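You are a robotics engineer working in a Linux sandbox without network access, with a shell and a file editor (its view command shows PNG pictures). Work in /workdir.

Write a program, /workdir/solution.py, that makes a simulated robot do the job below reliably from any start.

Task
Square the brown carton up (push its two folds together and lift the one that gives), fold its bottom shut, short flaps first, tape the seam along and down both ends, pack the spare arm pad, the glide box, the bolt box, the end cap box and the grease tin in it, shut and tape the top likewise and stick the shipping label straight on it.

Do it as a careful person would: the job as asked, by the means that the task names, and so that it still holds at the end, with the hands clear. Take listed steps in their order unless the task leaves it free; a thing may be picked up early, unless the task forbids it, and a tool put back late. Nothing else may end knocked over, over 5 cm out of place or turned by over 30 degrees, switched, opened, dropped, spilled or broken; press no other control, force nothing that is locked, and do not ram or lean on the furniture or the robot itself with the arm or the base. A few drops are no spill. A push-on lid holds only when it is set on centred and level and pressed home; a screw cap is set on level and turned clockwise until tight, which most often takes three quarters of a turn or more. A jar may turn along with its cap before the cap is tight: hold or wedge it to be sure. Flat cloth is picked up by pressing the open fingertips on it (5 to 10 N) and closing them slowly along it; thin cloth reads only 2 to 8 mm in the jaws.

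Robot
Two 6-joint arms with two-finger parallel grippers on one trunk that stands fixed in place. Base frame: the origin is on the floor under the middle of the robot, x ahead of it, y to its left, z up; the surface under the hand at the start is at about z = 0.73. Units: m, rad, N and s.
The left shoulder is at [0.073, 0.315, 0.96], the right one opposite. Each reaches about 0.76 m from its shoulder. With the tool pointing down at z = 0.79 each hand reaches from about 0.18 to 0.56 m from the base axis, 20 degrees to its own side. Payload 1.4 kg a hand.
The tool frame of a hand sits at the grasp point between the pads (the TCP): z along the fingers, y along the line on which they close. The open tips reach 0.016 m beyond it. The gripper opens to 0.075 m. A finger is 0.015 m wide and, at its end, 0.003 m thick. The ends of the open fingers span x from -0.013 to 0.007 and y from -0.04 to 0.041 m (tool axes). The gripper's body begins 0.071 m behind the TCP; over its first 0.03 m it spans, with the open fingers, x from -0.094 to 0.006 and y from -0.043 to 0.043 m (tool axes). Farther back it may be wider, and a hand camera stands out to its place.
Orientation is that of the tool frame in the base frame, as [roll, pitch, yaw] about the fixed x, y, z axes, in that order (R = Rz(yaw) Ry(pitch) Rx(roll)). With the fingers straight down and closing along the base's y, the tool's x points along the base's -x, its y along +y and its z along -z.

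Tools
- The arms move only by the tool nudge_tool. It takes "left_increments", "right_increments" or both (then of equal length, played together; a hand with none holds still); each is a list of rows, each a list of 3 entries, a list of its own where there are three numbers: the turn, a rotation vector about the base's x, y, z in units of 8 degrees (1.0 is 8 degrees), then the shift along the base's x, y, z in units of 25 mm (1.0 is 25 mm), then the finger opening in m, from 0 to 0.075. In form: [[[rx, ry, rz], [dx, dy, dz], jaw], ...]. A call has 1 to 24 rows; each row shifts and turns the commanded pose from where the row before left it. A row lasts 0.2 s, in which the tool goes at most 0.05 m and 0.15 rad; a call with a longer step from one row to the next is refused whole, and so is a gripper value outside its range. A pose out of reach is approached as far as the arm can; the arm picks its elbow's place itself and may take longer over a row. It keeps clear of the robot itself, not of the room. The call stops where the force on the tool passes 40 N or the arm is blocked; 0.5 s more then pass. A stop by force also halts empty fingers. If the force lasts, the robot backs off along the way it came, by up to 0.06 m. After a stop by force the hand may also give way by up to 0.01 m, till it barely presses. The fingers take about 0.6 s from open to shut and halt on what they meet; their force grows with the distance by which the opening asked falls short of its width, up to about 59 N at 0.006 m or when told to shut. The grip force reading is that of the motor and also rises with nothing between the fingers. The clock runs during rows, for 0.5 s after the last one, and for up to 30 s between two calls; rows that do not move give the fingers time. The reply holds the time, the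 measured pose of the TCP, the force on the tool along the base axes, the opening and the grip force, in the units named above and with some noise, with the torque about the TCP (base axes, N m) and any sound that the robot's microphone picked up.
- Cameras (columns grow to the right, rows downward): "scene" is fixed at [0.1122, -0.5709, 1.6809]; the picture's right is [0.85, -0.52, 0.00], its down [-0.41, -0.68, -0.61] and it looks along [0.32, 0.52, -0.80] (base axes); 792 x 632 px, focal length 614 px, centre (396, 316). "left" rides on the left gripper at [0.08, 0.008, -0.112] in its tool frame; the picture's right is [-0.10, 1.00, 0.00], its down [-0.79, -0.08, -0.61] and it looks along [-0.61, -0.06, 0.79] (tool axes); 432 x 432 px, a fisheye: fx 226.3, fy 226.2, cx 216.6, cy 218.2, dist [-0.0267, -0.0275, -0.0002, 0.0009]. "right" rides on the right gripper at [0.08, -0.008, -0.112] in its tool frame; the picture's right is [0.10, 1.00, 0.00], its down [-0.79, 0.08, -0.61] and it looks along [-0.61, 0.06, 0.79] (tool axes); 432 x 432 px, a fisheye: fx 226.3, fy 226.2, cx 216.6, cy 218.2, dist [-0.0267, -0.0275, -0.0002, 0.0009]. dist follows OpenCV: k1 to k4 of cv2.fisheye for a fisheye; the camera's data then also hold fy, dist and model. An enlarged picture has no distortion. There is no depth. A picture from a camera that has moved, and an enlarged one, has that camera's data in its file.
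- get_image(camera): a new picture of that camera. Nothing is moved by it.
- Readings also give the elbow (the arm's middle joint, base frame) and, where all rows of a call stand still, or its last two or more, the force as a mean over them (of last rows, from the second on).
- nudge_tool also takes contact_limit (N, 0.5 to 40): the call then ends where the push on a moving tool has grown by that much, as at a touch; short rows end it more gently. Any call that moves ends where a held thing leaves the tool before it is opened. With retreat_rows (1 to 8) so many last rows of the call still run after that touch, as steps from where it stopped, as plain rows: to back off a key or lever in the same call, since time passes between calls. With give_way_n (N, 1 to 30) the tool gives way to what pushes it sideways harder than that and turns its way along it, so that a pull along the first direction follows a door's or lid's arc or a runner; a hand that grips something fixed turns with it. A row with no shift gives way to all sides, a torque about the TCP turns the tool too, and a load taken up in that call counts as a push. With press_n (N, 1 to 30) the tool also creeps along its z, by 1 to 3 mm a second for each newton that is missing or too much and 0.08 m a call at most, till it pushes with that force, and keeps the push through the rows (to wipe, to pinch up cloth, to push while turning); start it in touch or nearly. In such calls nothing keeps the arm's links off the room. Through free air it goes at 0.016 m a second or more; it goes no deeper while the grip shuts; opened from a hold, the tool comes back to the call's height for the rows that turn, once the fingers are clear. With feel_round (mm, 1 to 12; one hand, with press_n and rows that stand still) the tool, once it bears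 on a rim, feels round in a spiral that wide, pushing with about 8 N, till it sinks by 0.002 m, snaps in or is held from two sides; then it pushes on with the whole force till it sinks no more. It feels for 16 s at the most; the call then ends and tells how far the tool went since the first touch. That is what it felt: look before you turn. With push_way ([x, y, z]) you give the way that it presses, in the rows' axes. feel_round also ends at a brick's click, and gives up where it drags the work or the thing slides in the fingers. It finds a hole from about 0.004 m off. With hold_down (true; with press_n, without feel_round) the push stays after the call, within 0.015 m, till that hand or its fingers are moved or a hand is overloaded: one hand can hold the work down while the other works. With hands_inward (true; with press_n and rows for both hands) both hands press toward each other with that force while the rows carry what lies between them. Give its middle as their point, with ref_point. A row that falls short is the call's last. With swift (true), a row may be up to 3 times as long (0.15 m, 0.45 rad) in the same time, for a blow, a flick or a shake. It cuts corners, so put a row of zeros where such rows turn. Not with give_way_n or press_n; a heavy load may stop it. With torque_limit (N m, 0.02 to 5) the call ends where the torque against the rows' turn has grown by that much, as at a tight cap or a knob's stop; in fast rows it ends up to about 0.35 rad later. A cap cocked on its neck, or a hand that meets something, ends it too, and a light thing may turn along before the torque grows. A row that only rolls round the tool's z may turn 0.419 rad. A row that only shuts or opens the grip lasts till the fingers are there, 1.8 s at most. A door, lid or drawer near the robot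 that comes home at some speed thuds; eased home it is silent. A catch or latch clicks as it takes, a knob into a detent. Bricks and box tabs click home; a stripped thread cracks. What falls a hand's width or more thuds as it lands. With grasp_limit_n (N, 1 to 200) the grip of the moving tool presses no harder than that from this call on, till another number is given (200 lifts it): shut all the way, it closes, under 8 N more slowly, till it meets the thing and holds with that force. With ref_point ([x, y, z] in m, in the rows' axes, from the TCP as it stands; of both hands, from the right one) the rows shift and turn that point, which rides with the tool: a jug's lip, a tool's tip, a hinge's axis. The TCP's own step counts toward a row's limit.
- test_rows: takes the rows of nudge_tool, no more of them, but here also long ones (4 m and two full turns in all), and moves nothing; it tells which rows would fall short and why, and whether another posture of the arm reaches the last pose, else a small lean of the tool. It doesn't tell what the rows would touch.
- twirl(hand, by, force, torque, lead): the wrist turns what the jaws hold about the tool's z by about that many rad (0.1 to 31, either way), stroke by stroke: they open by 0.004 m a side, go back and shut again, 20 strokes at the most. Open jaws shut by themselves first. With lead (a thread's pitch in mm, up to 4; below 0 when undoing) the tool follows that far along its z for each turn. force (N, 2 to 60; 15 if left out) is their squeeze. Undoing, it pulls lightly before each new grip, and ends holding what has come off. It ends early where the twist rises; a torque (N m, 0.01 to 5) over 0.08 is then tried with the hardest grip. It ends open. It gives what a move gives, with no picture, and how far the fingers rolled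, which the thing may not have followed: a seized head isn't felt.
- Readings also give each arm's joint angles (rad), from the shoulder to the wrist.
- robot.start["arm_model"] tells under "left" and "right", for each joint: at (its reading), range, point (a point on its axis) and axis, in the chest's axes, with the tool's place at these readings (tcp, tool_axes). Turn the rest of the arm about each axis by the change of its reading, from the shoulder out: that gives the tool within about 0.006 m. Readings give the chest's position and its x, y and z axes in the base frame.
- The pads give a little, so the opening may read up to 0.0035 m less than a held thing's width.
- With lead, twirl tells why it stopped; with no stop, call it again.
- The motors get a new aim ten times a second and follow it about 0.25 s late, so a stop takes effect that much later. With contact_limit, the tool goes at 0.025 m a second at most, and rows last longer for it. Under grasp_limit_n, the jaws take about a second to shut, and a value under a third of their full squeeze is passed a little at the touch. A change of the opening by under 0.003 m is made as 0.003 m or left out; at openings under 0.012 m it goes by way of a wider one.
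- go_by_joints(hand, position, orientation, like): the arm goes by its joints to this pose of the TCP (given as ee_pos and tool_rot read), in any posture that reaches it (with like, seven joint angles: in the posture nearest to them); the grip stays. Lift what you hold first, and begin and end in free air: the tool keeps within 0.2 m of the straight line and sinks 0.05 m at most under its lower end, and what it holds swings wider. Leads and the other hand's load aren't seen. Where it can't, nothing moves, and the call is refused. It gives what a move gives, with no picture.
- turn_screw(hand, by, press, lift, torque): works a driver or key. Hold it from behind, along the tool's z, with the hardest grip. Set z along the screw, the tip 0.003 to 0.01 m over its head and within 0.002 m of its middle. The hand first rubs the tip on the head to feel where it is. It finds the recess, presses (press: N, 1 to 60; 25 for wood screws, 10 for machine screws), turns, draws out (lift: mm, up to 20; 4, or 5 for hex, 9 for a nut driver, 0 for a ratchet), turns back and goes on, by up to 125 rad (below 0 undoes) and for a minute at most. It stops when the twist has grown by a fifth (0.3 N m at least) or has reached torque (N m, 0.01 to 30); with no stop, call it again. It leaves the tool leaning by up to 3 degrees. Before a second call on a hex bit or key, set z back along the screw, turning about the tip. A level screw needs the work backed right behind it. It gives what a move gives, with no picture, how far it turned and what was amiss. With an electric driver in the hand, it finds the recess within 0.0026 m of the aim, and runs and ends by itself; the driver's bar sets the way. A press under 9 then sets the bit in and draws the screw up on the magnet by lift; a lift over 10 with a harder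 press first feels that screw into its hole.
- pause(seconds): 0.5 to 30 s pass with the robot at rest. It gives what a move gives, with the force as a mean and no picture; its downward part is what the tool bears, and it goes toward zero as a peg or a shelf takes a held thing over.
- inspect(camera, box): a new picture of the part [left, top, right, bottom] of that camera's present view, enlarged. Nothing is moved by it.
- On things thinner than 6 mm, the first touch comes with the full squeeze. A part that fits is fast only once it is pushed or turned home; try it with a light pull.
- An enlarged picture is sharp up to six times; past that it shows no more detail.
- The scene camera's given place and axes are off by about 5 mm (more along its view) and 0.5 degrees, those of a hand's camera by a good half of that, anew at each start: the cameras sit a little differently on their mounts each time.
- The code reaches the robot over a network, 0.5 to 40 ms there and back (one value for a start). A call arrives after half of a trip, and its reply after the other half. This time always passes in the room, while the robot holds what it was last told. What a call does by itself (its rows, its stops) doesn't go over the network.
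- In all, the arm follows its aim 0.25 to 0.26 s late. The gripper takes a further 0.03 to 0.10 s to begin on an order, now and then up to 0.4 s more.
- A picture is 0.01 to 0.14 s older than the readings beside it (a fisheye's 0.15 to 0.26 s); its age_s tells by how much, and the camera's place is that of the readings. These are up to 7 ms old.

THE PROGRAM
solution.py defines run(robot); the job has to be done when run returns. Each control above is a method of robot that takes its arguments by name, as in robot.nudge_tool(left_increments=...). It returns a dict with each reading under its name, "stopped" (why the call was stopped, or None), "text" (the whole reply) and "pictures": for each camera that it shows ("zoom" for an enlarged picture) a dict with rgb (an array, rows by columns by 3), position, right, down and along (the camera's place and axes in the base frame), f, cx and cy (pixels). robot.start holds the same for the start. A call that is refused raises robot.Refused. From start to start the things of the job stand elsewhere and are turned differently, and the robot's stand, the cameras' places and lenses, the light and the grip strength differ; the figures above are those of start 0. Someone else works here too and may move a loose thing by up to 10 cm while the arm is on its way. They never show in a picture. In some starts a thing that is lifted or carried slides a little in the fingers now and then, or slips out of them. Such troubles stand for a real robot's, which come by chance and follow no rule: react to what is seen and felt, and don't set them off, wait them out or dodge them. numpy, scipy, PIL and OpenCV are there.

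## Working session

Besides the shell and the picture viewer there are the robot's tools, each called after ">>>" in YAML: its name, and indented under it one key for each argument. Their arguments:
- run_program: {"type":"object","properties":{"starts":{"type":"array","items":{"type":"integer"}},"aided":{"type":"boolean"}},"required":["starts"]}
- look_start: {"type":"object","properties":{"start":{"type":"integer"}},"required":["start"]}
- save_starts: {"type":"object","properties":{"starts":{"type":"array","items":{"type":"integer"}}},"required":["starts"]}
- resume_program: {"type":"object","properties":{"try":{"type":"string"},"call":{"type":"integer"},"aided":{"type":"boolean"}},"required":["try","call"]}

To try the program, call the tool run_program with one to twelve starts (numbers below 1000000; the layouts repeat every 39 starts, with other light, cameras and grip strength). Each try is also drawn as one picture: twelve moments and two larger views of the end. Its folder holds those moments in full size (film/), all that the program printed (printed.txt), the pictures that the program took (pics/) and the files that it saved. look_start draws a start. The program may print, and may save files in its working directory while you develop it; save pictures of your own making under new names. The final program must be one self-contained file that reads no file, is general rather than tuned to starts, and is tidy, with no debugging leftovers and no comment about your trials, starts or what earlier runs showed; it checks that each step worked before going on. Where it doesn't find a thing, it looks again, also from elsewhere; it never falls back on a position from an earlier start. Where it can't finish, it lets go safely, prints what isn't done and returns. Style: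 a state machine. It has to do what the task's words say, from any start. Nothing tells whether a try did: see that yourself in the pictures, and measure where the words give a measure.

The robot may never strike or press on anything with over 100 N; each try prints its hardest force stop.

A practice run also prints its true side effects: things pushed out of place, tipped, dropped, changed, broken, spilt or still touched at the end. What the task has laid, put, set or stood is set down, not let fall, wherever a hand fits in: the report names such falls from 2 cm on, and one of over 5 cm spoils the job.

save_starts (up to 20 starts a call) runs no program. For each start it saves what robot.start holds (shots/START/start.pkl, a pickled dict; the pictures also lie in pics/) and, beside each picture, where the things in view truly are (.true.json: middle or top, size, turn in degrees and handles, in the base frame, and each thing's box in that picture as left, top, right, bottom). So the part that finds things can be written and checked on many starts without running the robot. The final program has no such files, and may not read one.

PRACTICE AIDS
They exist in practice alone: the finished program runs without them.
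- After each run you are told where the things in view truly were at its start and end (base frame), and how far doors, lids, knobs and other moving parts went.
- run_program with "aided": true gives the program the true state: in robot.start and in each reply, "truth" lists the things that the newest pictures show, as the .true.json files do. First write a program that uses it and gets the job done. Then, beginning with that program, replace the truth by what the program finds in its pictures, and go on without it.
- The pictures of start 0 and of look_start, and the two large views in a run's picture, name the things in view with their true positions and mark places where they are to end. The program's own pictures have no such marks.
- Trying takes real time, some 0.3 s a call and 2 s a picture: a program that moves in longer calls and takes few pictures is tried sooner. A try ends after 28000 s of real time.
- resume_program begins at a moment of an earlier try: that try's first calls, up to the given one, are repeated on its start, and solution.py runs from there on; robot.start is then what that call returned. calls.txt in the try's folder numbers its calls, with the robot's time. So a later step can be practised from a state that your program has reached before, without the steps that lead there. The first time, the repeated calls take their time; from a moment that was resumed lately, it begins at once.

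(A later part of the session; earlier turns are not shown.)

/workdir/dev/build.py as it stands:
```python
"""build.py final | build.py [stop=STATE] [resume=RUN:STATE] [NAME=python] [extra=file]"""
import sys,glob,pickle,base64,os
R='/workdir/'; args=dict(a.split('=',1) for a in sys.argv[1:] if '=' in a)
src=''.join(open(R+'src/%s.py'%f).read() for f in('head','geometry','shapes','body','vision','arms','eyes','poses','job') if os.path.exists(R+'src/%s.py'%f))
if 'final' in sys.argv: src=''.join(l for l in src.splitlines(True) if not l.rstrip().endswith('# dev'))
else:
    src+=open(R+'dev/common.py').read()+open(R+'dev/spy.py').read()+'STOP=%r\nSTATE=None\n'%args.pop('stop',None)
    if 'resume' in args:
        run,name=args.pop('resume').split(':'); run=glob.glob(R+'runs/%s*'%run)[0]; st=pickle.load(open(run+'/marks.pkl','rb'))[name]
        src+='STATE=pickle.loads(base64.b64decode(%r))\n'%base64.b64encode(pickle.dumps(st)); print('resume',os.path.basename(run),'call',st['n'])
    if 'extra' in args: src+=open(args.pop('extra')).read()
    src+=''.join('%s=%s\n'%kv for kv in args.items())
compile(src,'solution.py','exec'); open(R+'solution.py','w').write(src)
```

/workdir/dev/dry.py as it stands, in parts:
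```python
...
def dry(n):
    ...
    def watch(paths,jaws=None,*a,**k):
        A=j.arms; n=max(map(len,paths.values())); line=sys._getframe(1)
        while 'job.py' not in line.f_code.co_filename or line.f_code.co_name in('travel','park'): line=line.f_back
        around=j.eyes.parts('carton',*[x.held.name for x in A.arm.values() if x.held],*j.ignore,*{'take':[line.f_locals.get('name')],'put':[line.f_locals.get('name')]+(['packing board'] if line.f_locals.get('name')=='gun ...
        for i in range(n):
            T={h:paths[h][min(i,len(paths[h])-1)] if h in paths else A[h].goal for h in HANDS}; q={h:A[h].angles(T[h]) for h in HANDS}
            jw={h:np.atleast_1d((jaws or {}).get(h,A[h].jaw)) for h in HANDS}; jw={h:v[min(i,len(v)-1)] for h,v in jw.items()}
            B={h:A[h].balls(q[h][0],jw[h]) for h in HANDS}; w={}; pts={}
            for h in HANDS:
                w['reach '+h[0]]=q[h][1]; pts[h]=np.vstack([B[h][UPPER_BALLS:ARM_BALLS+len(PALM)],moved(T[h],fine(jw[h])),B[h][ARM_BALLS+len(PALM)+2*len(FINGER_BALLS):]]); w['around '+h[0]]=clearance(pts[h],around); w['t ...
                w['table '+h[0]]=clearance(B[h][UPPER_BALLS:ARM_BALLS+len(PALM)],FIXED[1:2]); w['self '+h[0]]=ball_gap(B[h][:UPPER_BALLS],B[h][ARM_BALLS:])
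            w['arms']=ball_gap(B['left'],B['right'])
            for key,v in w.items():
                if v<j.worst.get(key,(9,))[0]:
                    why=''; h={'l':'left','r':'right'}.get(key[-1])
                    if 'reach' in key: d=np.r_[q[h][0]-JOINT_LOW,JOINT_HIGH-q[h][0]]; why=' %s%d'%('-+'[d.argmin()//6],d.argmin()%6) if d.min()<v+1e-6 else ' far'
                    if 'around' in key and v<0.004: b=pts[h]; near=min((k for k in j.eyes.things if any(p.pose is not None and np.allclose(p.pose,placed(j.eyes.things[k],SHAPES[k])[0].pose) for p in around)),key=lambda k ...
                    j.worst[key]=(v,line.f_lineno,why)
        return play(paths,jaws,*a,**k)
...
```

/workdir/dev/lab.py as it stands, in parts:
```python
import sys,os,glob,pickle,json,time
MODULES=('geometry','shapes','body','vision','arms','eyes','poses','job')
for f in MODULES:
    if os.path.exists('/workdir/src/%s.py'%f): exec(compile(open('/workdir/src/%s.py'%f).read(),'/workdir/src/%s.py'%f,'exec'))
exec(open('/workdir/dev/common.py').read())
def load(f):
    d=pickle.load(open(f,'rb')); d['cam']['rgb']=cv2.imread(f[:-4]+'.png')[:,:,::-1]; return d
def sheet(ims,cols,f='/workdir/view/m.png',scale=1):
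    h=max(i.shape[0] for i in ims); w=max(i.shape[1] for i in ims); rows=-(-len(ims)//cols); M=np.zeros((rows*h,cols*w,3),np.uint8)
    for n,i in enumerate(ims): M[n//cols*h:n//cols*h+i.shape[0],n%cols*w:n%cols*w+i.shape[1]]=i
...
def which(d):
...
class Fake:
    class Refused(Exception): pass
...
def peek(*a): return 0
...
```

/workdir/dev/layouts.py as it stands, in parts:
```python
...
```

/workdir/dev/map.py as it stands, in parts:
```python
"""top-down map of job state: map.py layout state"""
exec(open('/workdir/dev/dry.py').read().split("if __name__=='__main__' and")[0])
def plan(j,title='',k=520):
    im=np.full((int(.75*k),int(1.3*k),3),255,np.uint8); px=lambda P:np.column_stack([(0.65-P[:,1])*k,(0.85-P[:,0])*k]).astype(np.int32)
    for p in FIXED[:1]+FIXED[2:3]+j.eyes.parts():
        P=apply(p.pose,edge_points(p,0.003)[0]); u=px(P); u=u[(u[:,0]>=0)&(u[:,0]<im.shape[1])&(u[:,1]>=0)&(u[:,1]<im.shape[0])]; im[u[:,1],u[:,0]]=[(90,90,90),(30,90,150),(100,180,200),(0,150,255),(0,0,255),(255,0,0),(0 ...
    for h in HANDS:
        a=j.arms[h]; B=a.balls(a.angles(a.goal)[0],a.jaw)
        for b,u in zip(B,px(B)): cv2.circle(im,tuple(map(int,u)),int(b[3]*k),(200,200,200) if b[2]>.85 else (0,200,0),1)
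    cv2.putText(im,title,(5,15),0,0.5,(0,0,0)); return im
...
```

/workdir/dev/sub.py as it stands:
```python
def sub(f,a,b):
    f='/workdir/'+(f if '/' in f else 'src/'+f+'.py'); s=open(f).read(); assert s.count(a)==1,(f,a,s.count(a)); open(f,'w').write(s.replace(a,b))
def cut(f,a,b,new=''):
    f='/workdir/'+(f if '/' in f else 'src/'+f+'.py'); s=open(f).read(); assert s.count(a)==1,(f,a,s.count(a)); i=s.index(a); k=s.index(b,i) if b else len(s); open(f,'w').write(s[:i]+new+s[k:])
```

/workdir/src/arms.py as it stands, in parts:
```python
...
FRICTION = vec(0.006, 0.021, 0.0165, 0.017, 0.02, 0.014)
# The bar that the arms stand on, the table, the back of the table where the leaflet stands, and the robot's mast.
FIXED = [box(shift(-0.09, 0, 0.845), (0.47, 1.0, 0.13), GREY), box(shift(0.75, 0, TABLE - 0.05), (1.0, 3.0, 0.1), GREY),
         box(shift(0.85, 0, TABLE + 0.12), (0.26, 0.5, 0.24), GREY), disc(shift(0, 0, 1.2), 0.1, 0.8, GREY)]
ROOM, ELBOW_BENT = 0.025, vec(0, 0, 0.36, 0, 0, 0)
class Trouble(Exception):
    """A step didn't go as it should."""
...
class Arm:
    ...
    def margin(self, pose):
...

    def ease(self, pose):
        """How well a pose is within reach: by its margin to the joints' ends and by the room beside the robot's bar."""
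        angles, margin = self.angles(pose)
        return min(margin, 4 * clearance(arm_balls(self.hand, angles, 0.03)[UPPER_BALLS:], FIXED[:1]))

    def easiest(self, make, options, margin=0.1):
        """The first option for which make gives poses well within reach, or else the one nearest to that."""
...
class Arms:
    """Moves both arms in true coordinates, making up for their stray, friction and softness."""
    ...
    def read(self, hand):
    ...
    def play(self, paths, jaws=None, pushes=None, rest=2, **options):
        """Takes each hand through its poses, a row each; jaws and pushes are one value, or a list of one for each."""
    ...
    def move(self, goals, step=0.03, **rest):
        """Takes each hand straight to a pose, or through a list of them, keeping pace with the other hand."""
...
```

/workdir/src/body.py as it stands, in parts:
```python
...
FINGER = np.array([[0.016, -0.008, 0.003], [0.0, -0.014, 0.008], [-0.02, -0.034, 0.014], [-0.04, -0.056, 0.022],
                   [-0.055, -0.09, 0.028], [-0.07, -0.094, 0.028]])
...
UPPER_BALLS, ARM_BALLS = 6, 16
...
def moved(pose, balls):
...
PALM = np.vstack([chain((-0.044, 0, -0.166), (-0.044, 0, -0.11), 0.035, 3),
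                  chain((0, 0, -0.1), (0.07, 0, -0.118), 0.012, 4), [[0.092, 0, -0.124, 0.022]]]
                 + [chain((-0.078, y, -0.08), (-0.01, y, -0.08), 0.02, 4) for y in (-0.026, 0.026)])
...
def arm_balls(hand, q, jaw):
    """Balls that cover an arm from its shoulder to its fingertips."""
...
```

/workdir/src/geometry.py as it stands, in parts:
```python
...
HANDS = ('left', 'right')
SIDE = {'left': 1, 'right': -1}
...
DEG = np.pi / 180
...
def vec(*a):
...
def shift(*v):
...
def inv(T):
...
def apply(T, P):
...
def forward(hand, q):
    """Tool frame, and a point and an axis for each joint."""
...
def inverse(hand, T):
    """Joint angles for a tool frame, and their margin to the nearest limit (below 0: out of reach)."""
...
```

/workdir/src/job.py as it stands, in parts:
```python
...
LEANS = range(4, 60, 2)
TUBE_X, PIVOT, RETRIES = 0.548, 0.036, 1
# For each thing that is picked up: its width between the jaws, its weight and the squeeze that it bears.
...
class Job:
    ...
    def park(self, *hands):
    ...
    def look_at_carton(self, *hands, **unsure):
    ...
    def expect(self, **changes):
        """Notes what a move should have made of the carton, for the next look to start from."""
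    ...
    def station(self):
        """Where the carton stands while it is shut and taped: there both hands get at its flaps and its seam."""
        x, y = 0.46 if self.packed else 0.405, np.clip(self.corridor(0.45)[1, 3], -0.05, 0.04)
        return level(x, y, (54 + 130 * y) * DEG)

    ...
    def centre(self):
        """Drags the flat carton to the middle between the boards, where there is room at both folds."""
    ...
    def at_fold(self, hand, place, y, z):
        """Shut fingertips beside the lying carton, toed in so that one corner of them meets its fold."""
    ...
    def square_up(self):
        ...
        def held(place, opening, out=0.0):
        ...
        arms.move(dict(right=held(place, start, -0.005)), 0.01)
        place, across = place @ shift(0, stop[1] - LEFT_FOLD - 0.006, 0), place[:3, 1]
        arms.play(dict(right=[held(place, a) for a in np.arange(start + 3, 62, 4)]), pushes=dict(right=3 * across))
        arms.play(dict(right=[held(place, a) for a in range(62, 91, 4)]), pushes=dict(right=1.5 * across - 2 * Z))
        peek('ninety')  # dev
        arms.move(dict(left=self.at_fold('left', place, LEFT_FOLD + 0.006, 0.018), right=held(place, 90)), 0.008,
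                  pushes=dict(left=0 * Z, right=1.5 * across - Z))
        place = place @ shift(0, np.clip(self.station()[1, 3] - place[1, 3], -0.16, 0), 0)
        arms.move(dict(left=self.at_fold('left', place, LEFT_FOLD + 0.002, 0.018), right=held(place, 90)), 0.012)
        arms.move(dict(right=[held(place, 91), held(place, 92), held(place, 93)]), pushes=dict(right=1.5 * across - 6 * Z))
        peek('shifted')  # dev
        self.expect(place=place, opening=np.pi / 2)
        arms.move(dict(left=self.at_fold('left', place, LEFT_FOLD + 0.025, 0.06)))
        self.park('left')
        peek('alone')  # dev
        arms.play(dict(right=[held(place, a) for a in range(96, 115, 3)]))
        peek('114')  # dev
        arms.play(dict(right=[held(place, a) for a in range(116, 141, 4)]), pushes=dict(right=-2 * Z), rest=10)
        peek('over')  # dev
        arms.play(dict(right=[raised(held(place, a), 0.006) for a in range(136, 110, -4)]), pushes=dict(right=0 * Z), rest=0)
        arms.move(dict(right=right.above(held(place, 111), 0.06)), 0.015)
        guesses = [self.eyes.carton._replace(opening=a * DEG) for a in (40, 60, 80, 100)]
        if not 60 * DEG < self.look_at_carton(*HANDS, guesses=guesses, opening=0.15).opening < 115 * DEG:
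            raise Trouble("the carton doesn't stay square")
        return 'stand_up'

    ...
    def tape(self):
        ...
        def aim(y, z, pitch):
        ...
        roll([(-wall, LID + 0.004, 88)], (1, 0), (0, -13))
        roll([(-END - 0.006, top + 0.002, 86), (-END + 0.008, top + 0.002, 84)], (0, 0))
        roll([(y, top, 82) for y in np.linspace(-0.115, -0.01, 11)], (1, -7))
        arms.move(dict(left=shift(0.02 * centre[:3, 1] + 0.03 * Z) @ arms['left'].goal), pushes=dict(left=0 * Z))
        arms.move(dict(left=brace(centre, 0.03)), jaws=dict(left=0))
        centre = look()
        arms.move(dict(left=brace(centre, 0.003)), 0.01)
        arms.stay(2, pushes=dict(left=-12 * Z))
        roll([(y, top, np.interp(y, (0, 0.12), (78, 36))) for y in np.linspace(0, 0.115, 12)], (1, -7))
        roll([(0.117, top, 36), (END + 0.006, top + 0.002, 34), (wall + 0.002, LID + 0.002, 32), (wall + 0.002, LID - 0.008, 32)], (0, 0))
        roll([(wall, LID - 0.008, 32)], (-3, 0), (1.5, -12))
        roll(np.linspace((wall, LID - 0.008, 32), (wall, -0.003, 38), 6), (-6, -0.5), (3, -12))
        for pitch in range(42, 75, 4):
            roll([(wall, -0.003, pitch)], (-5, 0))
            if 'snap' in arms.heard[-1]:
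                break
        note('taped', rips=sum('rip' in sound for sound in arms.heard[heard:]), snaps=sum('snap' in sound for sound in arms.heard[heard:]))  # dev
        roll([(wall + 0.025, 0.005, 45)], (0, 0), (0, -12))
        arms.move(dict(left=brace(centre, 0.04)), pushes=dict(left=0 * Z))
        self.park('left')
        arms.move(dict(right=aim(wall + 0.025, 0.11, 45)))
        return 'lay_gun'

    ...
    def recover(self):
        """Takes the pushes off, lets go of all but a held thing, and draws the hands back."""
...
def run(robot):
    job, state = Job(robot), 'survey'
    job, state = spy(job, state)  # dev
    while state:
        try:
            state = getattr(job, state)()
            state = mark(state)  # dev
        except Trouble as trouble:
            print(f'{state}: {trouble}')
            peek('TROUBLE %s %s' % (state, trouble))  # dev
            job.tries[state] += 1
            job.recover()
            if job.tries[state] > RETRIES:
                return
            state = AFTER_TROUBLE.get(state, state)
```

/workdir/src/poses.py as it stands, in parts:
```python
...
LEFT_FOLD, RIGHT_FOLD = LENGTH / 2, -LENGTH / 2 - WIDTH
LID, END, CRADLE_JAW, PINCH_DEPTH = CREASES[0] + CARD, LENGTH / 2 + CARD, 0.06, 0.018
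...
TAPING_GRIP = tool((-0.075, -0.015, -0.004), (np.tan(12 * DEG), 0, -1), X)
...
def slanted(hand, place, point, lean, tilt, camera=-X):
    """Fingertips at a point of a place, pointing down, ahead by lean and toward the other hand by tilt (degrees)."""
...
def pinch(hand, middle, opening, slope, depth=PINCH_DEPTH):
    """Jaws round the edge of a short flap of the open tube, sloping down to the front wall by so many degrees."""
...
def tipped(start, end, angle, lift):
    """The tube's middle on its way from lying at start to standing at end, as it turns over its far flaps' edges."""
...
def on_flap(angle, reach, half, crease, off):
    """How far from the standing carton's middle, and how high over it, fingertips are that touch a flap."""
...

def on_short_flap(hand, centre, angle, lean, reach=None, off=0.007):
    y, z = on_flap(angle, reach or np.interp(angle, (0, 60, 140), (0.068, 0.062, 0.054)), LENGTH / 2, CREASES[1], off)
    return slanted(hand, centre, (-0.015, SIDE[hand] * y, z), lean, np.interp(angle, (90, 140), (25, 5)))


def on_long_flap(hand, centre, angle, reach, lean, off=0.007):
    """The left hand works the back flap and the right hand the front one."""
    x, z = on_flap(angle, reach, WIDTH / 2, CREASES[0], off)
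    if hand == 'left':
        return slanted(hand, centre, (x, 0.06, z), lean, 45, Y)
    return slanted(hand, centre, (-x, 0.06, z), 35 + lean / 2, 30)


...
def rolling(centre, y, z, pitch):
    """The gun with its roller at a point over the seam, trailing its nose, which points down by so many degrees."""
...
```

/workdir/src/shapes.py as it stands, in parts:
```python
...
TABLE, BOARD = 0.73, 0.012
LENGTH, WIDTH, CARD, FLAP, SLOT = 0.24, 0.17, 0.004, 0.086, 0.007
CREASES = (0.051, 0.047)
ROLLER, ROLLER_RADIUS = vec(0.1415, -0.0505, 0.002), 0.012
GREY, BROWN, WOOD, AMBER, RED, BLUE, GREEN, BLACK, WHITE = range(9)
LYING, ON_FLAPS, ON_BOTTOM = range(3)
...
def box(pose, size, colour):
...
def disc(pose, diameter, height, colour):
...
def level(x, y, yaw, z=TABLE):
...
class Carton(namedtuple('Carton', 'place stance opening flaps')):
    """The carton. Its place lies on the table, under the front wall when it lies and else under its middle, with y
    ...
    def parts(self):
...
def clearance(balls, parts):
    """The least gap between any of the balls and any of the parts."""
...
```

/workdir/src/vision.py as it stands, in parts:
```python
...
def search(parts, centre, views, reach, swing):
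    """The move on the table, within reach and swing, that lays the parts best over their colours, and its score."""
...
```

```bash
cd /workdir; cat > /tmp/a.py <<'E'
exec(open('/workdir/dev/lab.py').read())
np.set_printoptions(precision=3,suppress=True,linewidth=200)
data=pickle.load(open('runs/067_start2/data.pkl','rb'))
out=[];ok=[]
for poses,text in data:
    m=re.search(r"row (\d+): the arm would meet the robot's body; short by ([\d.]+)",text)
    if m:
        k=int(m.group(1))-1; q=inverse('right',poses[k])[0]; T,P,_=forward('right',q); out.append(np.r_[k,float(m.group(2)),P[4],P[3],apply(T,[.092,0,-.124]),clearance(arm_balls('right',q,.022)[UPPER_BALLS:],FIXED[:1])])
    else:
        q=inverse('right',poses[-1])[0]; T,P,_=forward('right',q); ok.append(np.r_[P[4],P[3]])
out=np.array(out); print(len(out),len(ok)); o=out[out[:,-1]>0.06]; print(o[np.argsort(o[:,6])][::max(1,len(o)//45)]); ok=np.array(ok); print(ok[np.argsort(ok[:,3])][:12])
E
python3 /tmp/a.py
```

```text
151 49
[[21.     0.003 -0.003 -0.139  1.151  0.023 -0.206  1.169  0.083 -0.159  1.039  0.107]
 [17.     0.006 -0.011 -0.109  1.097  0.014 -0.176  1.114  0.094 -0.142  1.007  0.075]
 [17.     0.007 -0.01  -0.106  1.083  0.014 -0.174  1.098  0.096 -0.135  0.992  0.06 ]
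 [18.     0.012 -0.022 -0.104  1.105  0.006 -0.171  1.122  0.083 -0.139  1.015  0.083]
 [21.     0.005 -0.021 -0.086  1.114  0.005 -0.153  1.133  0.071 -0.115  1.009  0.077]
 [22.     0.011 -0.022 -0.085  1.118  0.003 -0.152  1.137  0.067 -0.109  1.009  0.077]
 [22.     0.004 -0.018 -0.077  1.124  0.005 -0.144  1.146  0.065 -0.113  1.014  0.082]
 [17.     0.009 -0.018 -0.066  1.124  0.005 -0.135  1.141  0.088 -0.111  1.04   0.108]
 [20.     0.004  0.007 -0.05   1.163  0.022 -0.119  1.183  0.087 -0.089  1.051  0.119]
 [16.     0.011 -0.004 -0.046  1.122  0.014 -0.116  1.136  0.102 -0.082  1.034  0.102]
 [12.     0.008  0.005 -0.026  1.093  0.019 -0.098  1.105  0.121 -0.081  1.031  0.099]
 [19.     0.013  0.001 -0.027  1.115  0.017 -0.098  1.131  0.092 -0.055  1.009  0.077]
 [22.     0.006  0.009 -0.026  1.163  0.022 -0.096  1.182  0.082 -0.05   1.043  0.111]
 [21.     0.012  0.005 -0.024  1.107  0.019 -0.093  1.131  0.079 -0.075  0.996  0.064]
 [12.     0.007  0.007 -0.02   1.082  0.021 -0.092  1.093  0.123 -0.069  1.015  0.083]
 [14.     0.013  0.004 -0.018  1.091  0.018 -0.089  1.105  0.111 -0.071  1.014  0.082]
 [22.     0.006  0.011 -0.017  1.136  0.023 -0.086  1.16   0.078 -0.06   1.018  0.086]
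 [23.     0.012  0.008 -0.01   1.226  0.02  -0.078  1.251  0.071 -0.053  1.106  0.174]
 [14.     0.012  0.006 -0.005  1.105  0.019 -0.077  1.117  0.116 -0.04   1.022  0.09 ]
 [14.     0.003  0.016  0.003  1.098  0.027 -0.069  1.112  0.119 -0.047  1.012  0.08 ]
 [21.     0.005  0.011  0.011  1.122  0.022 -0.057  1.148  0.082 -0.044  1.012  0.08 ]
 [14.     0.011  0.002  0.017  1.073  0.015 -0.054  1.087  0.11  -0.039  0.999  0.067]
 [18.     0.008  0.007  0.019  1.129  0.019 -0.052  1.145  0.098 -0.017  1.025  0.093]
 [20.     0.01   0.007  0.019  1.129  0.019 -0.052  1.145  0.094  0.001  1.018  0.086]
 [20.     0.007  0.006  0.018  1.159  0.018 -0.051  1.183  0.084 -0.042  1.056  0.124]
 [14.     0.013  0.     0.022  1.099  0.014 -0.05   1.111  0.111 -0.023  1.021  0.089]
 [11.     0.004  0.011  0.026  1.107  0.022 -0.047  1.117  0.13  -0.02   1.044  0.112]
 [21.     0.012  0.008  0.03   1.105  0.019 -0.04   1.127  0.081 -0.017  0.992  0.06 ]
 [13.     0.005  0.014  0.033  1.117  0.024 -0.039  1.129  0.124 -0.01   1.036  0.104]
 [22.     0.012  0.008  0.034  1.139  0.019 -0.036  1.161  0.077 -0.007  1.021  0.089]
 [18.     0.014  0.007  0.036  1.121  0.018 -0.036  1.137  0.098  0.001  1.017  0.085]
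 [22.     0.009  0.012  0.039  1.208  0.022 -0.032  1.226  0.083  0.014  1.087  0.155]
 [13.     0.004  0.017  0.041  1.101  0.026 -0.032  1.112  0.129  0.011  1.017  0.085]
 [16.     0.009  0.013  0.045  1.091  0.023 -0.026  1.109  0.105 -0.024  1.007  0.075]
 [18.     0.01   0.014  0.047  1.134  0.023 -0.024  1.152  0.099  0.002  1.029  0.097]
 [11.     0.01   0.012  0.05   1.067  0.022 -0.023  1.077  0.13  -0.002  1.005  0.073]
 [21.     0.007  0.016  0.05   1.143  0.025 -0.022  1.161  0.089  0.022  1.024  0.092]
 [18.     0.004  0.019  0.055  1.159  0.027 -0.016  1.179  0.101  0.003  1.055  0.123]
 [20.     0.008  0.017  0.062  1.181  0.025 -0.008  1.203  0.09   0.009  1.071  0.139]
 [16.     0.012  0.012  0.068  1.094  0.021 -0.004  1.11   0.108  0.022  0.999  0.067]
 [20.     0.012  0.014  0.072  1.13   0.023  0.002  1.151  0.089  0.025  1.019  0.087]
 [12.     0.007  0.02   0.074  1.081  0.027  0.002  1.094  0.127  0.006  1.016  0.084]
 [21.     0.011  0.015  0.069  1.105  0.023  0.003  1.137  0.084 -0.016  1.013  0.081]
 [14.     0.011  0.015  0.076  1.098  0.023  0.004  1.113  0.115  0.01   1.022  0.09 ]
 [14.     0.007  0.018  0.076  1.09   0.026  0.004  1.105  0.119  0.024  1.005  0.073]
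 [22.     0.007  0.019  0.073  1.158  0.026  0.007  1.19   0.082  0.005  1.051  0.119]
 [20.     0.01   0.014  0.084  1.188  0.023  0.013  1.204  0.093  0.056  1.073  0.141]
 [16.     0.01   0.014  0.086  1.116  0.022  0.015  1.134  0.105  0.018  1.032  0.1  ]
 [21.     0.006  0.015  0.096  1.15   0.023  0.026  1.172  0.084  0.047  1.035  0.103]
 [16.     0.007  0.011  0.101  1.12   0.02   0.029  1.135  0.108  0.059  1.025  0.093]
 [16.     0.005  0.009  0.108  1.061  0.018  0.036  1.078  0.101  0.017  1.     0.068]
 [15.     0.006  0.009  0.109  1.094  0.018  0.037  1.107  0.113  0.073  1.004  0.072]
 [19.     0.004  0.009  0.112  1.137  0.018  0.042  1.158  0.09   0.051  1.037  0.105]
 [20.     0.007  0.006  0.111  1.105  0.015  0.043  1.133  0.082  0.02   1.027  0.095]
 [19.     0.012 -0.001  0.114  1.061  0.009  0.045  1.085  0.083  0.021  0.994  0.062]
 [23.     0.004  0.007  0.113  1.181  0.016  0.046  1.211  0.071  0.05   1.07   0.138]
 [22.     0.005  0.006  0.112  1.137  0.015  0.046  1.169  0.074  0.031  1.041  0.109]
 [21.     0.012 -0.001  0.117  1.176  0.009  0.046  1.197  0.077  0.071  1.066  0.134]
 [20.     0.011 -0.001  0.115  1.088  0.009  0.047  1.115  0.079  0.022  1.015  0.083]
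 [22.     0.006  0.004  0.119  1.165  0.014  0.048  1.184  0.076  0.083  1.047  0.115]
 [20.     0.01  -0.001  0.12   1.144  0.009  0.05   1.165  0.081  0.068  1.04   0.108]
 [18.     0.007  0.002  0.121  1.134  0.012  0.05   1.151  0.092  0.07   1.036  0.104]
 [22.     0.012 -0.002  0.118  1.161  0.007  0.052  1.194  0.069  0.031  1.074  0.142]
 [17.     0.005 -0.005  0.131  1.077  0.006  0.06   1.095  0.091  0.062  0.997  0.065]
 [15.     0.01  -0.009  0.133  1.113  0.003  0.061  1.126  0.099  0.077  1.039  0.107]
 [19.     0.005 -0.002  0.132  1.172  0.008  0.062  1.191  0.085  0.077  1.073  0.141]
 [17.     0.004 -0.006  0.14   1.122  0.004  0.069  1.139  0.089  0.066  1.046  0.114]
 [22.     0.012 -0.016  0.14   1.134 -0.003  0.07   1.154  0.065  0.097  1.025  0.093]
 [22.     0.004 -0.007  0.135  1.093  0.003  0.07   1.127  0.067  0.041  1.016  0.084]
 [19.     0.007 -0.012  0.142  1.112 -0.     0.072  1.13   0.08   0.09   1.016  0.084]
 [19.     0.01  -0.017  0.159  1.104 -0.005  0.088  1.122  0.077  0.103  1.012  0.08 ]
 [20.     0.004 -0.012  0.159  1.134 -0.001  0.09   1.156  0.073  0.088  1.045  0.113]
 [23.     0.008 -0.016  0.159  1.126 -0.005  0.091  1.154  0.057  0.089  1.025  0.093]]
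[[-0.104  0.144  0.958 -0.079  0.075  0.972]
 [-0.094  0.219  1.01  -0.074  0.15   1.026]
 [-0.09   0.187  1.097 -0.069  0.118  1.114]
 [-0.089  0.15   1.027 -0.066  0.081  1.043]
 [-0.082  0.185  1.053 -0.062  0.116  1.07 ]
 [-0.076  0.169  1.051 -0.056  0.101  1.07 ]
 [-0.076  0.149  0.974 -0.056  0.081  0.994]
 [-0.065  0.236  1.042 -0.049  0.167  1.063]
 [-0.066  0.154  1.001 -0.047  0.086  1.021]
 [-0.061  0.191  0.996 -0.044  0.123  1.018]
 [-0.051  0.185  1.022 -0.036  0.117  1.049]
 [-0.05   0.202  1.006 -0.035  0.134  1.032]]
```

```bash
cd /workdir; cat > /tmp/a.py <<'E'
exec(open('/workdir/dev/lab.py').read())
np.set_printoptions(precision=3,suppress=True,linewidth=200)
A=Arms(Fake(2))
def fine(jaw):
    zs=np.linspace(0.016,-0.07,12); far=np.interp(-zs,-FINGER[:,0],FINGER[:,1]); th=np.interp(-zs,-FINGER[:,0],FINGER[:,2])
    return np.array([(x,sd*(jaw/2+k*t),z,0) for z,f,t in zip(zs,far,th) for x in np.linspace(f,0.006,4) for sd in(-1,1) for k in(0,1)])
for stance,x in((ON_FLAPS,.405),(ON_FLAPS,.425),(ON_BOTTOM,.46)):
  for y in(-.05,0,.04):
    C=Carton(level(x,y,(54+130*y)*DEG),stance,np.pi/2,vec(0,145,0,145)*DEG); P=C.parts(); c=C.centre()
    s=''
    for h in HANDS:
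        a=A[h]; lean=a.easiest(lambda l:on_short_flap(h,c,150,l),range(0,60,2)); T=on_short_flap(h,c,150,lean)
        longs=[P[1],P[7]]; own=[P[4] if h=='left' else P[10]]
        s+=' | %s lean %d m %.2f cam-long %.3f body-long %.3f fing-long %.3f %.3f body-own %.3f'%(h[0],lean,a.margin(T),clearance(moved(T,PALM[3:8]),longs),clearance(moved(T,np.vstack([PALM[:3],PALM[8:]])),longs),clearance(moved(T,fine(0)),longs[:1]),clearance(moved(T,fine(0)),longs[1:]),clearance(moved(T,fine(0)[40:]),own))
    print(x,y,s)
E
python3 /tmp/a.py; ls runs/066_start6/pics | sed -n 60,80p
```

```text
0.405 -0.05  | l lean 0 m 0.50 cam-long -0.012 body-long 0.002 fing-long 0.064 0.006 body-own -0.001 | r lean 0 m 0.12 cam-long -0.012 body-long 0.002 fing-long 0.064 0.006 body-own -0.001
0.405 0  | l lean 0 m 0.46 cam-long -0.012 body-long 0.002 fing-long 0.064 0.006 body-own -0.001 | r lean 6 m 0.14 cam-long -0.002 body-long 0.012 fing-long 0.055 0.015 body-own -0.001
0.405 0.04  | l lean 0 m 0.43 cam-long -0.012 body-long 0.002 fing-long 0.064 0.006 body-own -0.001 | r lean 14 m 0.24 cam-long -0.010 body-long 0.027 fing-long 0.043 0.030 body-own -0.002
0.425 -0.05  | l lean 0 m 0.53 cam-long -0.012 body-long 0.002 fing-long 0.064 0.006 body-own -0.001 | r lean 4 m 0.16 cam-long -0.007 body-long 0.009 fing-long 0.058 0.012 body-own -0.001
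0.425 0  | l lean 0 m 0.49 cam-long -0.012 body-long 0.002 fing-long 0.064 0.006 body-own -0.001 | r lean 10 m 0.15 cam-long -0.010 body-long 0.020 fing-long 0.049 0.022 body-own -0.001
0.425 0.04  | l lean 0 m 0.47 cam-long -0.012 body-long 0.002 fing-long 0.064 0.006 body-own -0.001 | r lean 18 m 0.22 cam-long -0.002 body-long 0.030 fing-long 0.038 0.037 body-own -0.002
0.46 -0.05  | l lean 0 m 0.58 cam-long -0.012 body-long 0.002 fing-long 0.064 0.006 body-own -0.001 | r lean 6 m 0.24 cam-long -0.002 body-long 0.012 fing-long 0.055 0.015 body-own -0.001
0.46 0  | l lean 0 m 0.54 cam-long -0.012 body-long 0.002 fing-long 0.064 0.006 body-own -0.001 | r lean 12 m 0.12 cam-long -0.014 body-long 0.024 fing-long 0.046 0.026 body-own -0.002
0.46 0.04  | l lean 0 m 0.52 cam-long -0.012 body-long 0.002 fing-long 0.064 0.006 body-own -0.001 | r lean 20 m 0.20 cam-long -0.006 body-long 0.027 fing-long 0.035 0.040 body-own -0.002
071_zoom.png
072_left.json
072_left.png
073_right.json
073_right.png
090_zoom.json
090_zoom.png
092_zoom.json
092_zoom.png
094_zoom.json
094_zoom.png
096_zoom.json
096_zoom.png
099_zoom.json
099_zoom.png
101_zoom.json
101_zoom.png
106_zoom.json
106_zoom.png
109_zoom.json
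109_zoom.png
```

```bash
cd /workdir; cat > /tmp/a.py <<'E'
exec(open('/workdir/dev/lab.py').read())
import itertools
np.set_printoptions(precision=3,suppress=True,linewidth=200)
A=Arms(Fake(2))
def fine(jaw):
    zs=np.linspace(0.016,-0.07,12); far=np.interp(-zs,-FINGER[:,0],FINGER[:,1]); th=np.interp(-zs,-FINGER[:,0],FINGER[:,2])
    return np.array([(x,sd*(jaw/2+k*t),z,0) for z,f,t in zip(zs,far,th) for x in np.linspace(f,0.006,4) for sd in(-1,1) for k in(0,1)])
F=fine(0); body=np.vstack([PALM,F])
def pose(h,c,angle,lean,x,roll,tilt):
    y,z=on_flap(angle,np.interp(angle,(0,60,140),(0.068,0.062,0.054)),LENGTH/2,CREASES[1],0.007)
    return slanted(h,c,(x,SIDE[h]*y,z),lean,np.interp(angle,(90,140),(25,tilt)),vec(-np.cos(roll*DEG),SIDE[h]*np.sin(roll*DEG),0))
Cs=[Carton(level(x,y,(54+130*y)*DEG),st,np.pi/2,vec(0,150,0,150)*DEG) for st,x in((ON_FLAPS,.42),(ON_BOTTOM,.46)) for y in(-.05,0,.04)]
for h in HANDS:
  res=[]
  for x,roll,tilt in itertools.product((-.015,0,.015,.03),(30,45,60,75,90),(5,12)):
    a=A[h]; w=[]
    for C in Cs:
        P=C.parts(); c=C.centre()
        for ang in(110,135,155):
            lean=a.easiest(lambda l:pose(h,c,ang,l,x,roll,tilt),range(0,60,2)); T=pose(h,c,ang,lean,x,roll,tilt); B=moved(inv(c)@T,body)
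            w.append((a.ease(T),clearance(moved(T,body),[P[1],P[7]]),(SIDE[h]*B[:,1]-B[:,3]).min(),-lean,clearance(moved(T,F[40:]),[P[4] if h=='left' else P[10]]) if ang==155 else 1))
    res.append(np.r_[x,roll,tilt,np.min(w,0)])
  res=np.array(res); print(h,'x roll tilt | ease long inner -lean own'); print(res[np.argsort(-res[:,4])][:12])
E
python3 /tmp/a.py
```

```text
left x roll tilt | ease long inner -lean own
[[ 0.    90.    12.     0.397  0.039  0.003  0.    -0.001]
 [ 0.    90.     5.     0.424  0.039 -0.009  0.    -0.001]
 [-0.015 75.    12.     0.347  0.028 -0.001  0.    -0.002]
 [-0.015 75.     5.     0.422  0.027 -0.013  0.    -0.002]
 [-0.015 90.    12.     0.374  0.024  0.003  0.    -0.001]
 [-0.015 90.     5.     0.422  0.024 -0.009  0.    -0.001]
 [ 0.015 90.    12.     0.422  0.024  0.003  0.    -0.001]
 [ 0.015 90.     5.     0.425  0.024 -0.009  0.    -0.001]
 [ 0.    75.     5.     0.43   0.02  -0.013  0.    -0.002]
 [ 0.    75.    12.     0.369  0.019 -0.001  0.    -0.002]
 [-0.015 60.     5.     0.415  0.018 -0.012  0.    -0.001]
 [-0.015 60.    12.     0.343  0.017  0.     0.    -0.002]]
right x roll tilt | ease long inner -lean own
[[  0.     75.      5.      0.108   0.017  -0.013 -16.     -0.002]
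 [  0.     75.     12.      0.121   0.014  -0.003 -18.     -0.002]
 [  0.015  75.     12.      0.102   0.012  -0.003 -20.     -0.002]
 [ -0.015  75.      5.      0.108   0.008  -0.013 -12.     -0.002]
 [ -0.015  60.      5.      0.113   0.007  -0.012 -16.     -0.001]
 [  0.     60.     12.      0.101   0.006  -0.001 -20.     -0.002]
 [ -0.015  75.     12.      0.104   0.005  -0.002 -14.     -0.002]
 [  0.015  75.      5.      0.122   0.005  -0.014 -18.     -0.002]
 [ -0.015  45.     12.      0.108   0.004   0.007 -20.     -0.002]
 [ -0.015  60.     12.      0.1     0.004  -0.001 -18.     -0.002]
 [  0.     60.      5.      0.114   0.003  -0.012 -18.     -0.001]
 [  0.03   75.     12.      0.104   0.001  -0.004 -24.     -0.002]]
```

```bash
cd /workdir; cat > /tmp/e.py <<'E'
exec(open('/workdir/dev/sub.py').read())
sub('arms',"disc(shift(0, 0, 1.2), 0.1, 0.8, GREY)]","disc(shift(-0.055, 0, 1.2), 0.1, 0.8, GREY)]")
sub('arms',"""FIXED = [box(shift(-0.09, 0, 0.845), (0.47, 1.0, 0.13), GREY), box(shift(0.75, 0, TABLE - 0.05), (1.0, 3.0, 0.1), GREY),
         box(shift(0.85, 0, TABLE + 0.12), (0.26, 0.5, 0.24), GREY), disc(shift(-0.055, 0, 1.2), 0.1, 0.8, GREY)]""",
"""TRUNK = [box(shift(-0.09, 0, 0.845), (0.47, 1.0, 0.13), GREY), disc(shift(-0.05, 0, 1.2), 0.1, 0.8, GREY)]
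FIXED = TRUNK + [box(shift(0.75, 0, TABLE - 0.05), (1.0, 3.0, 0.1), GREY), box(shift(0.85, 0, TABLE + 0.12), (0.26, 0.5, 0.24), GREY)]""")
sub('arms',"# The bar that the arms stand on, the table, the back of the table where the leaflet stands, and the robot's mast.","# The bar that the arms stand on and the robot's mast; the table, and the back of it where the leaflet stands.")
sub('arms',"[UPPER_BALLS:], FIXED[:1]))","[UPPER_BALLS:], TRUNK))")
sub('arms',"the room beside the robot's bar","the room beside the robot's trunk")
sub('dev/dry.py',"w['trunk '+h[0]]=clearance(B[h][UPPER_BALLS:],FIXED[:1])","w['trunk '+h[0]]=clearance(B[h][UPPER_BALLS:],TRUNK[:1]); w['mast '+h[0]]=clearance(B[h][UPPER_BALLS:],TRUNK[1:])")
sub('dev/dry.py',"FIXED[1:2]","FIXED[2:3]")
cut('poses',"def on_short_flap(","def on_long_flap(",'''def on_short_flap(hand, centre, angle, lean, reach=None, off=0.007):
    """Fingertips on a short flap, with the hand's camera outward so that the hand goes between the long flaps."""
    y, z = on_flap(angle, reach or np.interp(angle, (0, 60, 140), (0.068, 0.062, 0.056)), LENGTH / 2, CREASES[1], off)
    tilt, camera = dict(left=(24, Y), right=(8, -Y - 0.27 * X))[hand]
    return slanted(hand, centre, (0, SIDE[hand] * y, z), lean, np.interp(angle, (70, 120), (27, tilt)), camera)


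''')
sub('job',"0.46 if self.packed else 0.405","0.46 if self.packed else 0.42")
sub('job',"np.interp(y, (0, 0.12), (78, 36))","np.interp(y, (0, 0.12), (78, 44))")
sub('job',"roll([(0.117, top, 36), (END + 0.006, top + 0.002, 34), (wall + 0.002, LID + 0.002, 32), (wall + 0.002, LID - 0.008, 32)], (0, 0))","roll([(0.117, top, 44), (END + 0.006, top + 0.002, 42), (wall + 0.002, LID + 0.002, 40), (wall + 0.002, LID - 0.008, 40)], (0, 0))")
sub('job',"roll([(wall, LID - 0.008, 32)], (-3, 0), (1.5, -12))","roll([(wall, LID - 0.008, 38)], (-3, 0), (1.5, -12))")
sub('job',"np.linspace((wall, LID - 0.008, 32), (wall, -0.003, 38), 6)","np.linspace((wall, LID - 0.008, 38), (wall, -0.003, 38), 6)")
cut('job',"        arms.move(dict(left=self.at_fold('left', place, LEFT_FOLD + 0.002, 0.018), right=held(place, 90)), 0.012)","        arms.play(dict(right=[held(place, a) for a in range(116, 141, 4)])",
'''        arms.move(dict(left=self.at_fold('left', place, LEFT_FOLD + 0.004, 0.018), right=held(place, 90)), 0.012,
                  pushes=dict(left=-2.5 * across, right=2 * across - Z))
        self.expect(place=place, opening=np.pi / 2)
        carton = self.look_at_carton(*HANDS, opening=0.15)
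        if carton.opening < 70 * DEG:
            raise Trouble('the right fold slipped out of the hand')
        place = carton.place
        arms.play(dict(right=[held(place, a) for a in range(91, 102, 2)]), pushes=dict(right=2 * across - 6 * Z))
        peek('shifted')  # dev
        arms.move(dict(left=self.at_fold('left', place, LEFT_FOLD + 0.06, 0.05)), pushes=dict(left=0 * Z))
        self.park('left')
        peek('alone')  # dev
        arms.play(dict(right=[held(place, a) for a in range(103, 115, 3)]), pushes=dict(right=across - 6 * Z))
        peek('114')  # dev
''')
sub('job',"for a in (40, 60, 80, 100)]","for a in (25, 50, 75, 100)]")
E
python3 /tmp/e.py; time dev/dd 2 5 6 19 0 12 2>&1 | cut -c1-250
```

```text
2 squeeze around l -0.005@303 end cap; around r -0.001@255 packing
2 square_up around l -0.004@255 end cap
2 stand_up reach l -0.029@372 +3
2 fold_short arms -0.002@408
2 fold_short arms 0.001@408
2 tape trunk r 0.022@479
5 centre reach r 0.026@117 far
5 stand_up reach l -0.018@372 +3; trunk r 0.027@359
5 fold_short arms -0.002@408
5 fold_short arms 0.001@408
5 tape trunk r 0.020@479
6 survey trunk l 0.029@207; trunk r 0.029@207
6 squeeze around l 0.002@285 order b; around r 0.000@255 packing
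6 stand_up trunk r 0.027@359
6 fold_short arms -0.004@408
6 tape trunk r 0.009@479
19 turn_gun around r 0.000@95 label
19 centre reach l 0.035@123 far
19 squeeze around r -0.005@255 gun
19 stand_up trunk r 0.023@359
19 fold_short arms -0.004@408
19 tape trunk r 0.009@479
19 return_gun around r 0.000@76 label
0 stand_up reach l 0.039@372 +3
0 fold_short arms -0.004@408
0 tape trunk r 0.011@479
12 survey trunk l 0.029@207; around r 0.003@207 gun; trunk r 0.029@207
12 centre reach l 0.034@123 far
12 squeeze around l -0.001@285 order b; around r -0.003@272 packing
12 square_up around l -0.001@255 order b
12 stand_up reach l -0.029@372 +3; trunk r 0.026@359
12 fold_short arms -0.002@408
12 fold_short arms 0.001@408
12 tape trunk r 0.022@479
real	0m46.526s
user	1m30.015s
sys	0m0.368s
```

```bash
cd /workdir; sed -n '359p;372p;408p' src/job.py; cat > /tmp/a.py <<'E'
exec(open('/workdir/dev/lab.py').read())
np.set_printoptions(precision=3,suppress=True,linewidth=200)
A=Arms(Fake(2)); a=A['right']
wall,top=END+ROLLER_RADIUS,LID+ROLLER_RADIUS
for stance,x in((ON_FLAPS,.41),(ON_FLAPS,.42),(ON_BOTTOM,.46),(ON_BOTTOM,.475)):
  for y in(-.05,.04):
    c=Carton(level(x,y,(54+130*y)*DEG),stance,np.pi/2,vec(0,145,0,145)*DEG).centre(); s=''
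    for yy,z,p in [(-wall-.035,.02,88),(-wall,0,88),(wall+.002,LID+.002,40),(wall,-.003,32),(wall,-.003,38),(wall,-.003,50),(wall,-.003,62),(wall+.025,.005,45)]:
        T=rolling(c,yy,z,p)@TAPING_GRIP; q,m=inverse('right',T); B=arm_balls('right',q,0.022); g=[clearance(B[k:k+1],TRUNK[:1]) for k in range(UPPER_BALLS,len(B))]
        s+=' | %.2f b%3.0f(%d) m%3.0f'%(m,min(g)*1000,np.argmin(g)+UPPER_BALLS,1000*clearance(B[UPPER_BALLS:],TRUNK[1:]))
    print(x,y,s)
for x in(.405,.41,.42):
  for y in(-.05,0,.04):
    end=level(x,y,(54+130*y)*DEG); start=level(.55,y+.05,0); s=''
    for h in HANDS:
        sl=A[h].easiest(lambda s: [pinch(h, tipped(start, end, a, 0.01), np.pi / 2, s) for a in (50, 90)], sorted(range(-40, 12, 4), key=lambda s: abs(s + 24)))
        s+=' | %s %d'%(h,sl)+str(np.array([A[h].ease(pinch(h,tipped(start,end,a,.006),np.pi/2,sl)) for a in(50,60,70,80,90)]))
    print(x,y,s)
E
python3 /tmp/a.py
```

```text
        self.travel({h: pinch(h, carton.middle(), carton.opening, slopes[h], -0.015) for h in HANDS}, dict(left=0.04, right=0.04))
            arms.move({h: [hold(h, *stage) for stage in stages] for h in HANDS})
        arms.play({h: [at(h, a) for a in np.linspace(first[h], 140, 29)] for h in HANDS})
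0.41 -0.05  | 0.76 b263(7) m255 | 0.82 b258(8) m241 | 0.64 b117(23) m 15 | 0.57 b 43(23) m  0 | 0.63 b 54(23) m 11 | 0.76 b 74(23) m 43 | 0.89 b 92(23) m 82 | 0.65 b 73(23) m 13
0.41 0.04  | 0.78 b247(6) m264 | 0.84 b254(6) m248 | 0.80 b117(23) m  2 | 0.73 b 43(23) m-14 | 0.78 b 54(23) m -2 | 0.92 b 73(23) m 30 | 1.00 b 92(23) m 71 | 0.81 b 73(23) m -0
0.42 -0.05  | 0.76 b261(6) m260 | 0.82 b259(8) m245 | 0.67 b118(23) m 23 | 0.60 b 43(23) m  8 | 0.65 b 55(23) m 19 | 0.79 b 77(23) m 50 | 0.90 b 96(23) m 89 | 0.68 b 73(23) m 21
0.42 0.04  | 0.78 b243(6) m269 | 0.83 b251(6) m252 | 0.82 b117(23) m 10 | 0.75 b 43(23) m -7 | 0.81 b 54(23) m  6 | 0.95 b 76(23) m 38 | 1.01 b 97(23) m 78 | 0.83 b 73(23) m  8
0.46 -0.05  | 0.76 b244(7) m290 | 0.81 b237(8) m275 | 0.77 b 56(23) m 54 | 0.54 b  1(31) m 38 | 0.62 b 22(31) m 50 | 0.76 b 51(23) m 81 | 0.74 b 75(23) m119 | 0.77 b 24(23) m 52
0.46 0.04  | 0.76 b228(6) m295 | 0.81 b234(6) m278 | 0.87 b 52(23) m 40 | 0.54 b-11(31) m 22 | 0.62 b  9(31) m 36 | 0.76 b 48(23) m 69 | 0.85 b 76(23) m107 | 0.76 b 17(23) m 37
0.475 -0.05  | 0.76 b243(6) m298 | 0.81 b240(8) m283 | 0.81 b 67(23) m 65 | 0.53 b 11(30) m 49 | 0.61 b 34(31) m 61 | 0.76 b 66(23) m 92 | 0.76 b 90(23) m128 | 0.76 b 39(23) m 63
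0.475 0.04  | 0.75 b222(6) m303 | 0.80 b229(6) m286 | 0.87 b 62(23) m 50 | 0.53 b-10(31) m 34 | 0.61 b 14(31) m 47 | 0.76 b 61(31) m 79 | 0.87 b 90(23) m117 | 0.76 b 31(23) m 48
0.405 -0.05  | left 8[ 0.575  0.275  0.063 -0.011  0.057] | right -24[0.249 0.465 0.69  0.693 0.338]
0.405 0  | left 8[0.575 0.33  0.118 0.045 0.113] | right -28[0.227 0.446 0.686 0.783 0.357]
0.405 0.04  | left 4[0.528 0.422 0.181 0.081 0.127] | right -32[0.214 0.432 0.682 0.874 0.246]
0.41 -0.05  | left 8[ 0.575  0.275  0.06  -0.017  0.049] | right -24[0.249 0.468 0.697 0.689 0.322]
0.41 0  | left 8[0.575 0.33  0.117 0.041 0.107] | right -28[0.227 0.45  0.694 0.778 0.335]
0.41 0.04  | left 4[0.528 0.423 0.181 0.079 0.124] | right -32[0.214 0.436 0.69  0.869 0.174]
0.42 -0.05  | left 8[ 0.575  0.274  0.055 -0.03   0.03 ] | right -24[0.249 0.476 0.712 0.68  0.284]
0.42 0  | left 8[0.575 0.33  0.114 0.033 0.095] | right -28[0.227 0.458 0.71  0.767 0.206]
0.42 0.04  | left 4[0.528 0.424 0.181 0.076 0.116] | right -36[0.211 0.425 0.681 0.916 0.327]
```

```bash
cd /workdir; cat > /tmp/e.py <<'E'
exec(open('/workdir/dev/sub.py').read())
sub('poses',"right=(8, -Y - 0.27 * X)","right=(17, -Y - 0.27 * X)")
sub('job',"sorted(range(-40, 12, 4), key=lambda s: abs(s + 24))","sorted(range(-40, 28, 4), key=lambda s: abs(s + 24))")
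sub('job',"(wall, -0.003, 38), 6)","(wall, -0.003, 41), 6)")
sub('job',"for pitch in range(42, 75, 4):","for pitch in range(45, 75, 4):")
sub('job',"roll([(wall + 0.025, 0.005, 45)], (0, 0), (0, -12))","roll([(wall + 0.02, 0.015, 52)], (0, 0), (0, -12))")
sub('job',"aim(wall + 0.025, 0.11, 45)","aim(wall + 0.01, 0.11, 55)")
sub('job',"""            job.tries[state] += 1
            job.recover()
            if job.tries[state] > RETRIES:
                return
""","""            job.tries[state] += 1
            try:
                job.recover()
            except Trouble as more:
                print(more)
                return
            if job.tries[state] > RETRIES:
                return
""")
sub('job',"0.548, 0.036, 1","0.548, 0.036, 0")
E
python3 /tmp/e.py; dev/dd 2 19 2>&1 | cut -c1-250; python3 dev/build.py
```

```text
2 squeeze around l -0.005@303 end cap; around r -0.001@255 packing
2 square_up around l -0.004@255 end cap
2 stand_up reach l -0.029@372 +3
19 turn_gun around r 0.000@95 label
19 centre reach l 0.035@123 far
19 squeeze around r -0.005@255 gun
19 stand_up trunk r 0.023@359
19 tape trunk r 0.020@479
19 return_gun around r 0.000@76 label
```

```bash
cd /workdir; cat > /tmp/e.py <<'E'
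exec(open('/workdir/dev/sub.py').read())
sub('job',"np.pi / 2, s) for a in (50, 90)]","np.pi / 2, s) for a in (50, 80, 90)]")
E
python3 /tmp/e.py; dev/dd 2 12 2>&1 | cut -c1-250; python3 dev/build.py
```

```text
2 squeeze around l -0.005@303 end cap; around r -0.001@255 packing
2 square_up around l -0.004@255 end cap
2 stand_up reach l 0.002@372 +3
12 survey trunk l 0.029@207; around r 0.003@207 gun; trunk r 0.029@207
12 centre reach l 0.034@123 far
12 squeeze around l -0.001@285 order b; around r -0.003@272 packing
12 square_up around l -0.001@255 order b
12 stand_up reach l 0.002@372 +3; trunk r 0.026@359
```

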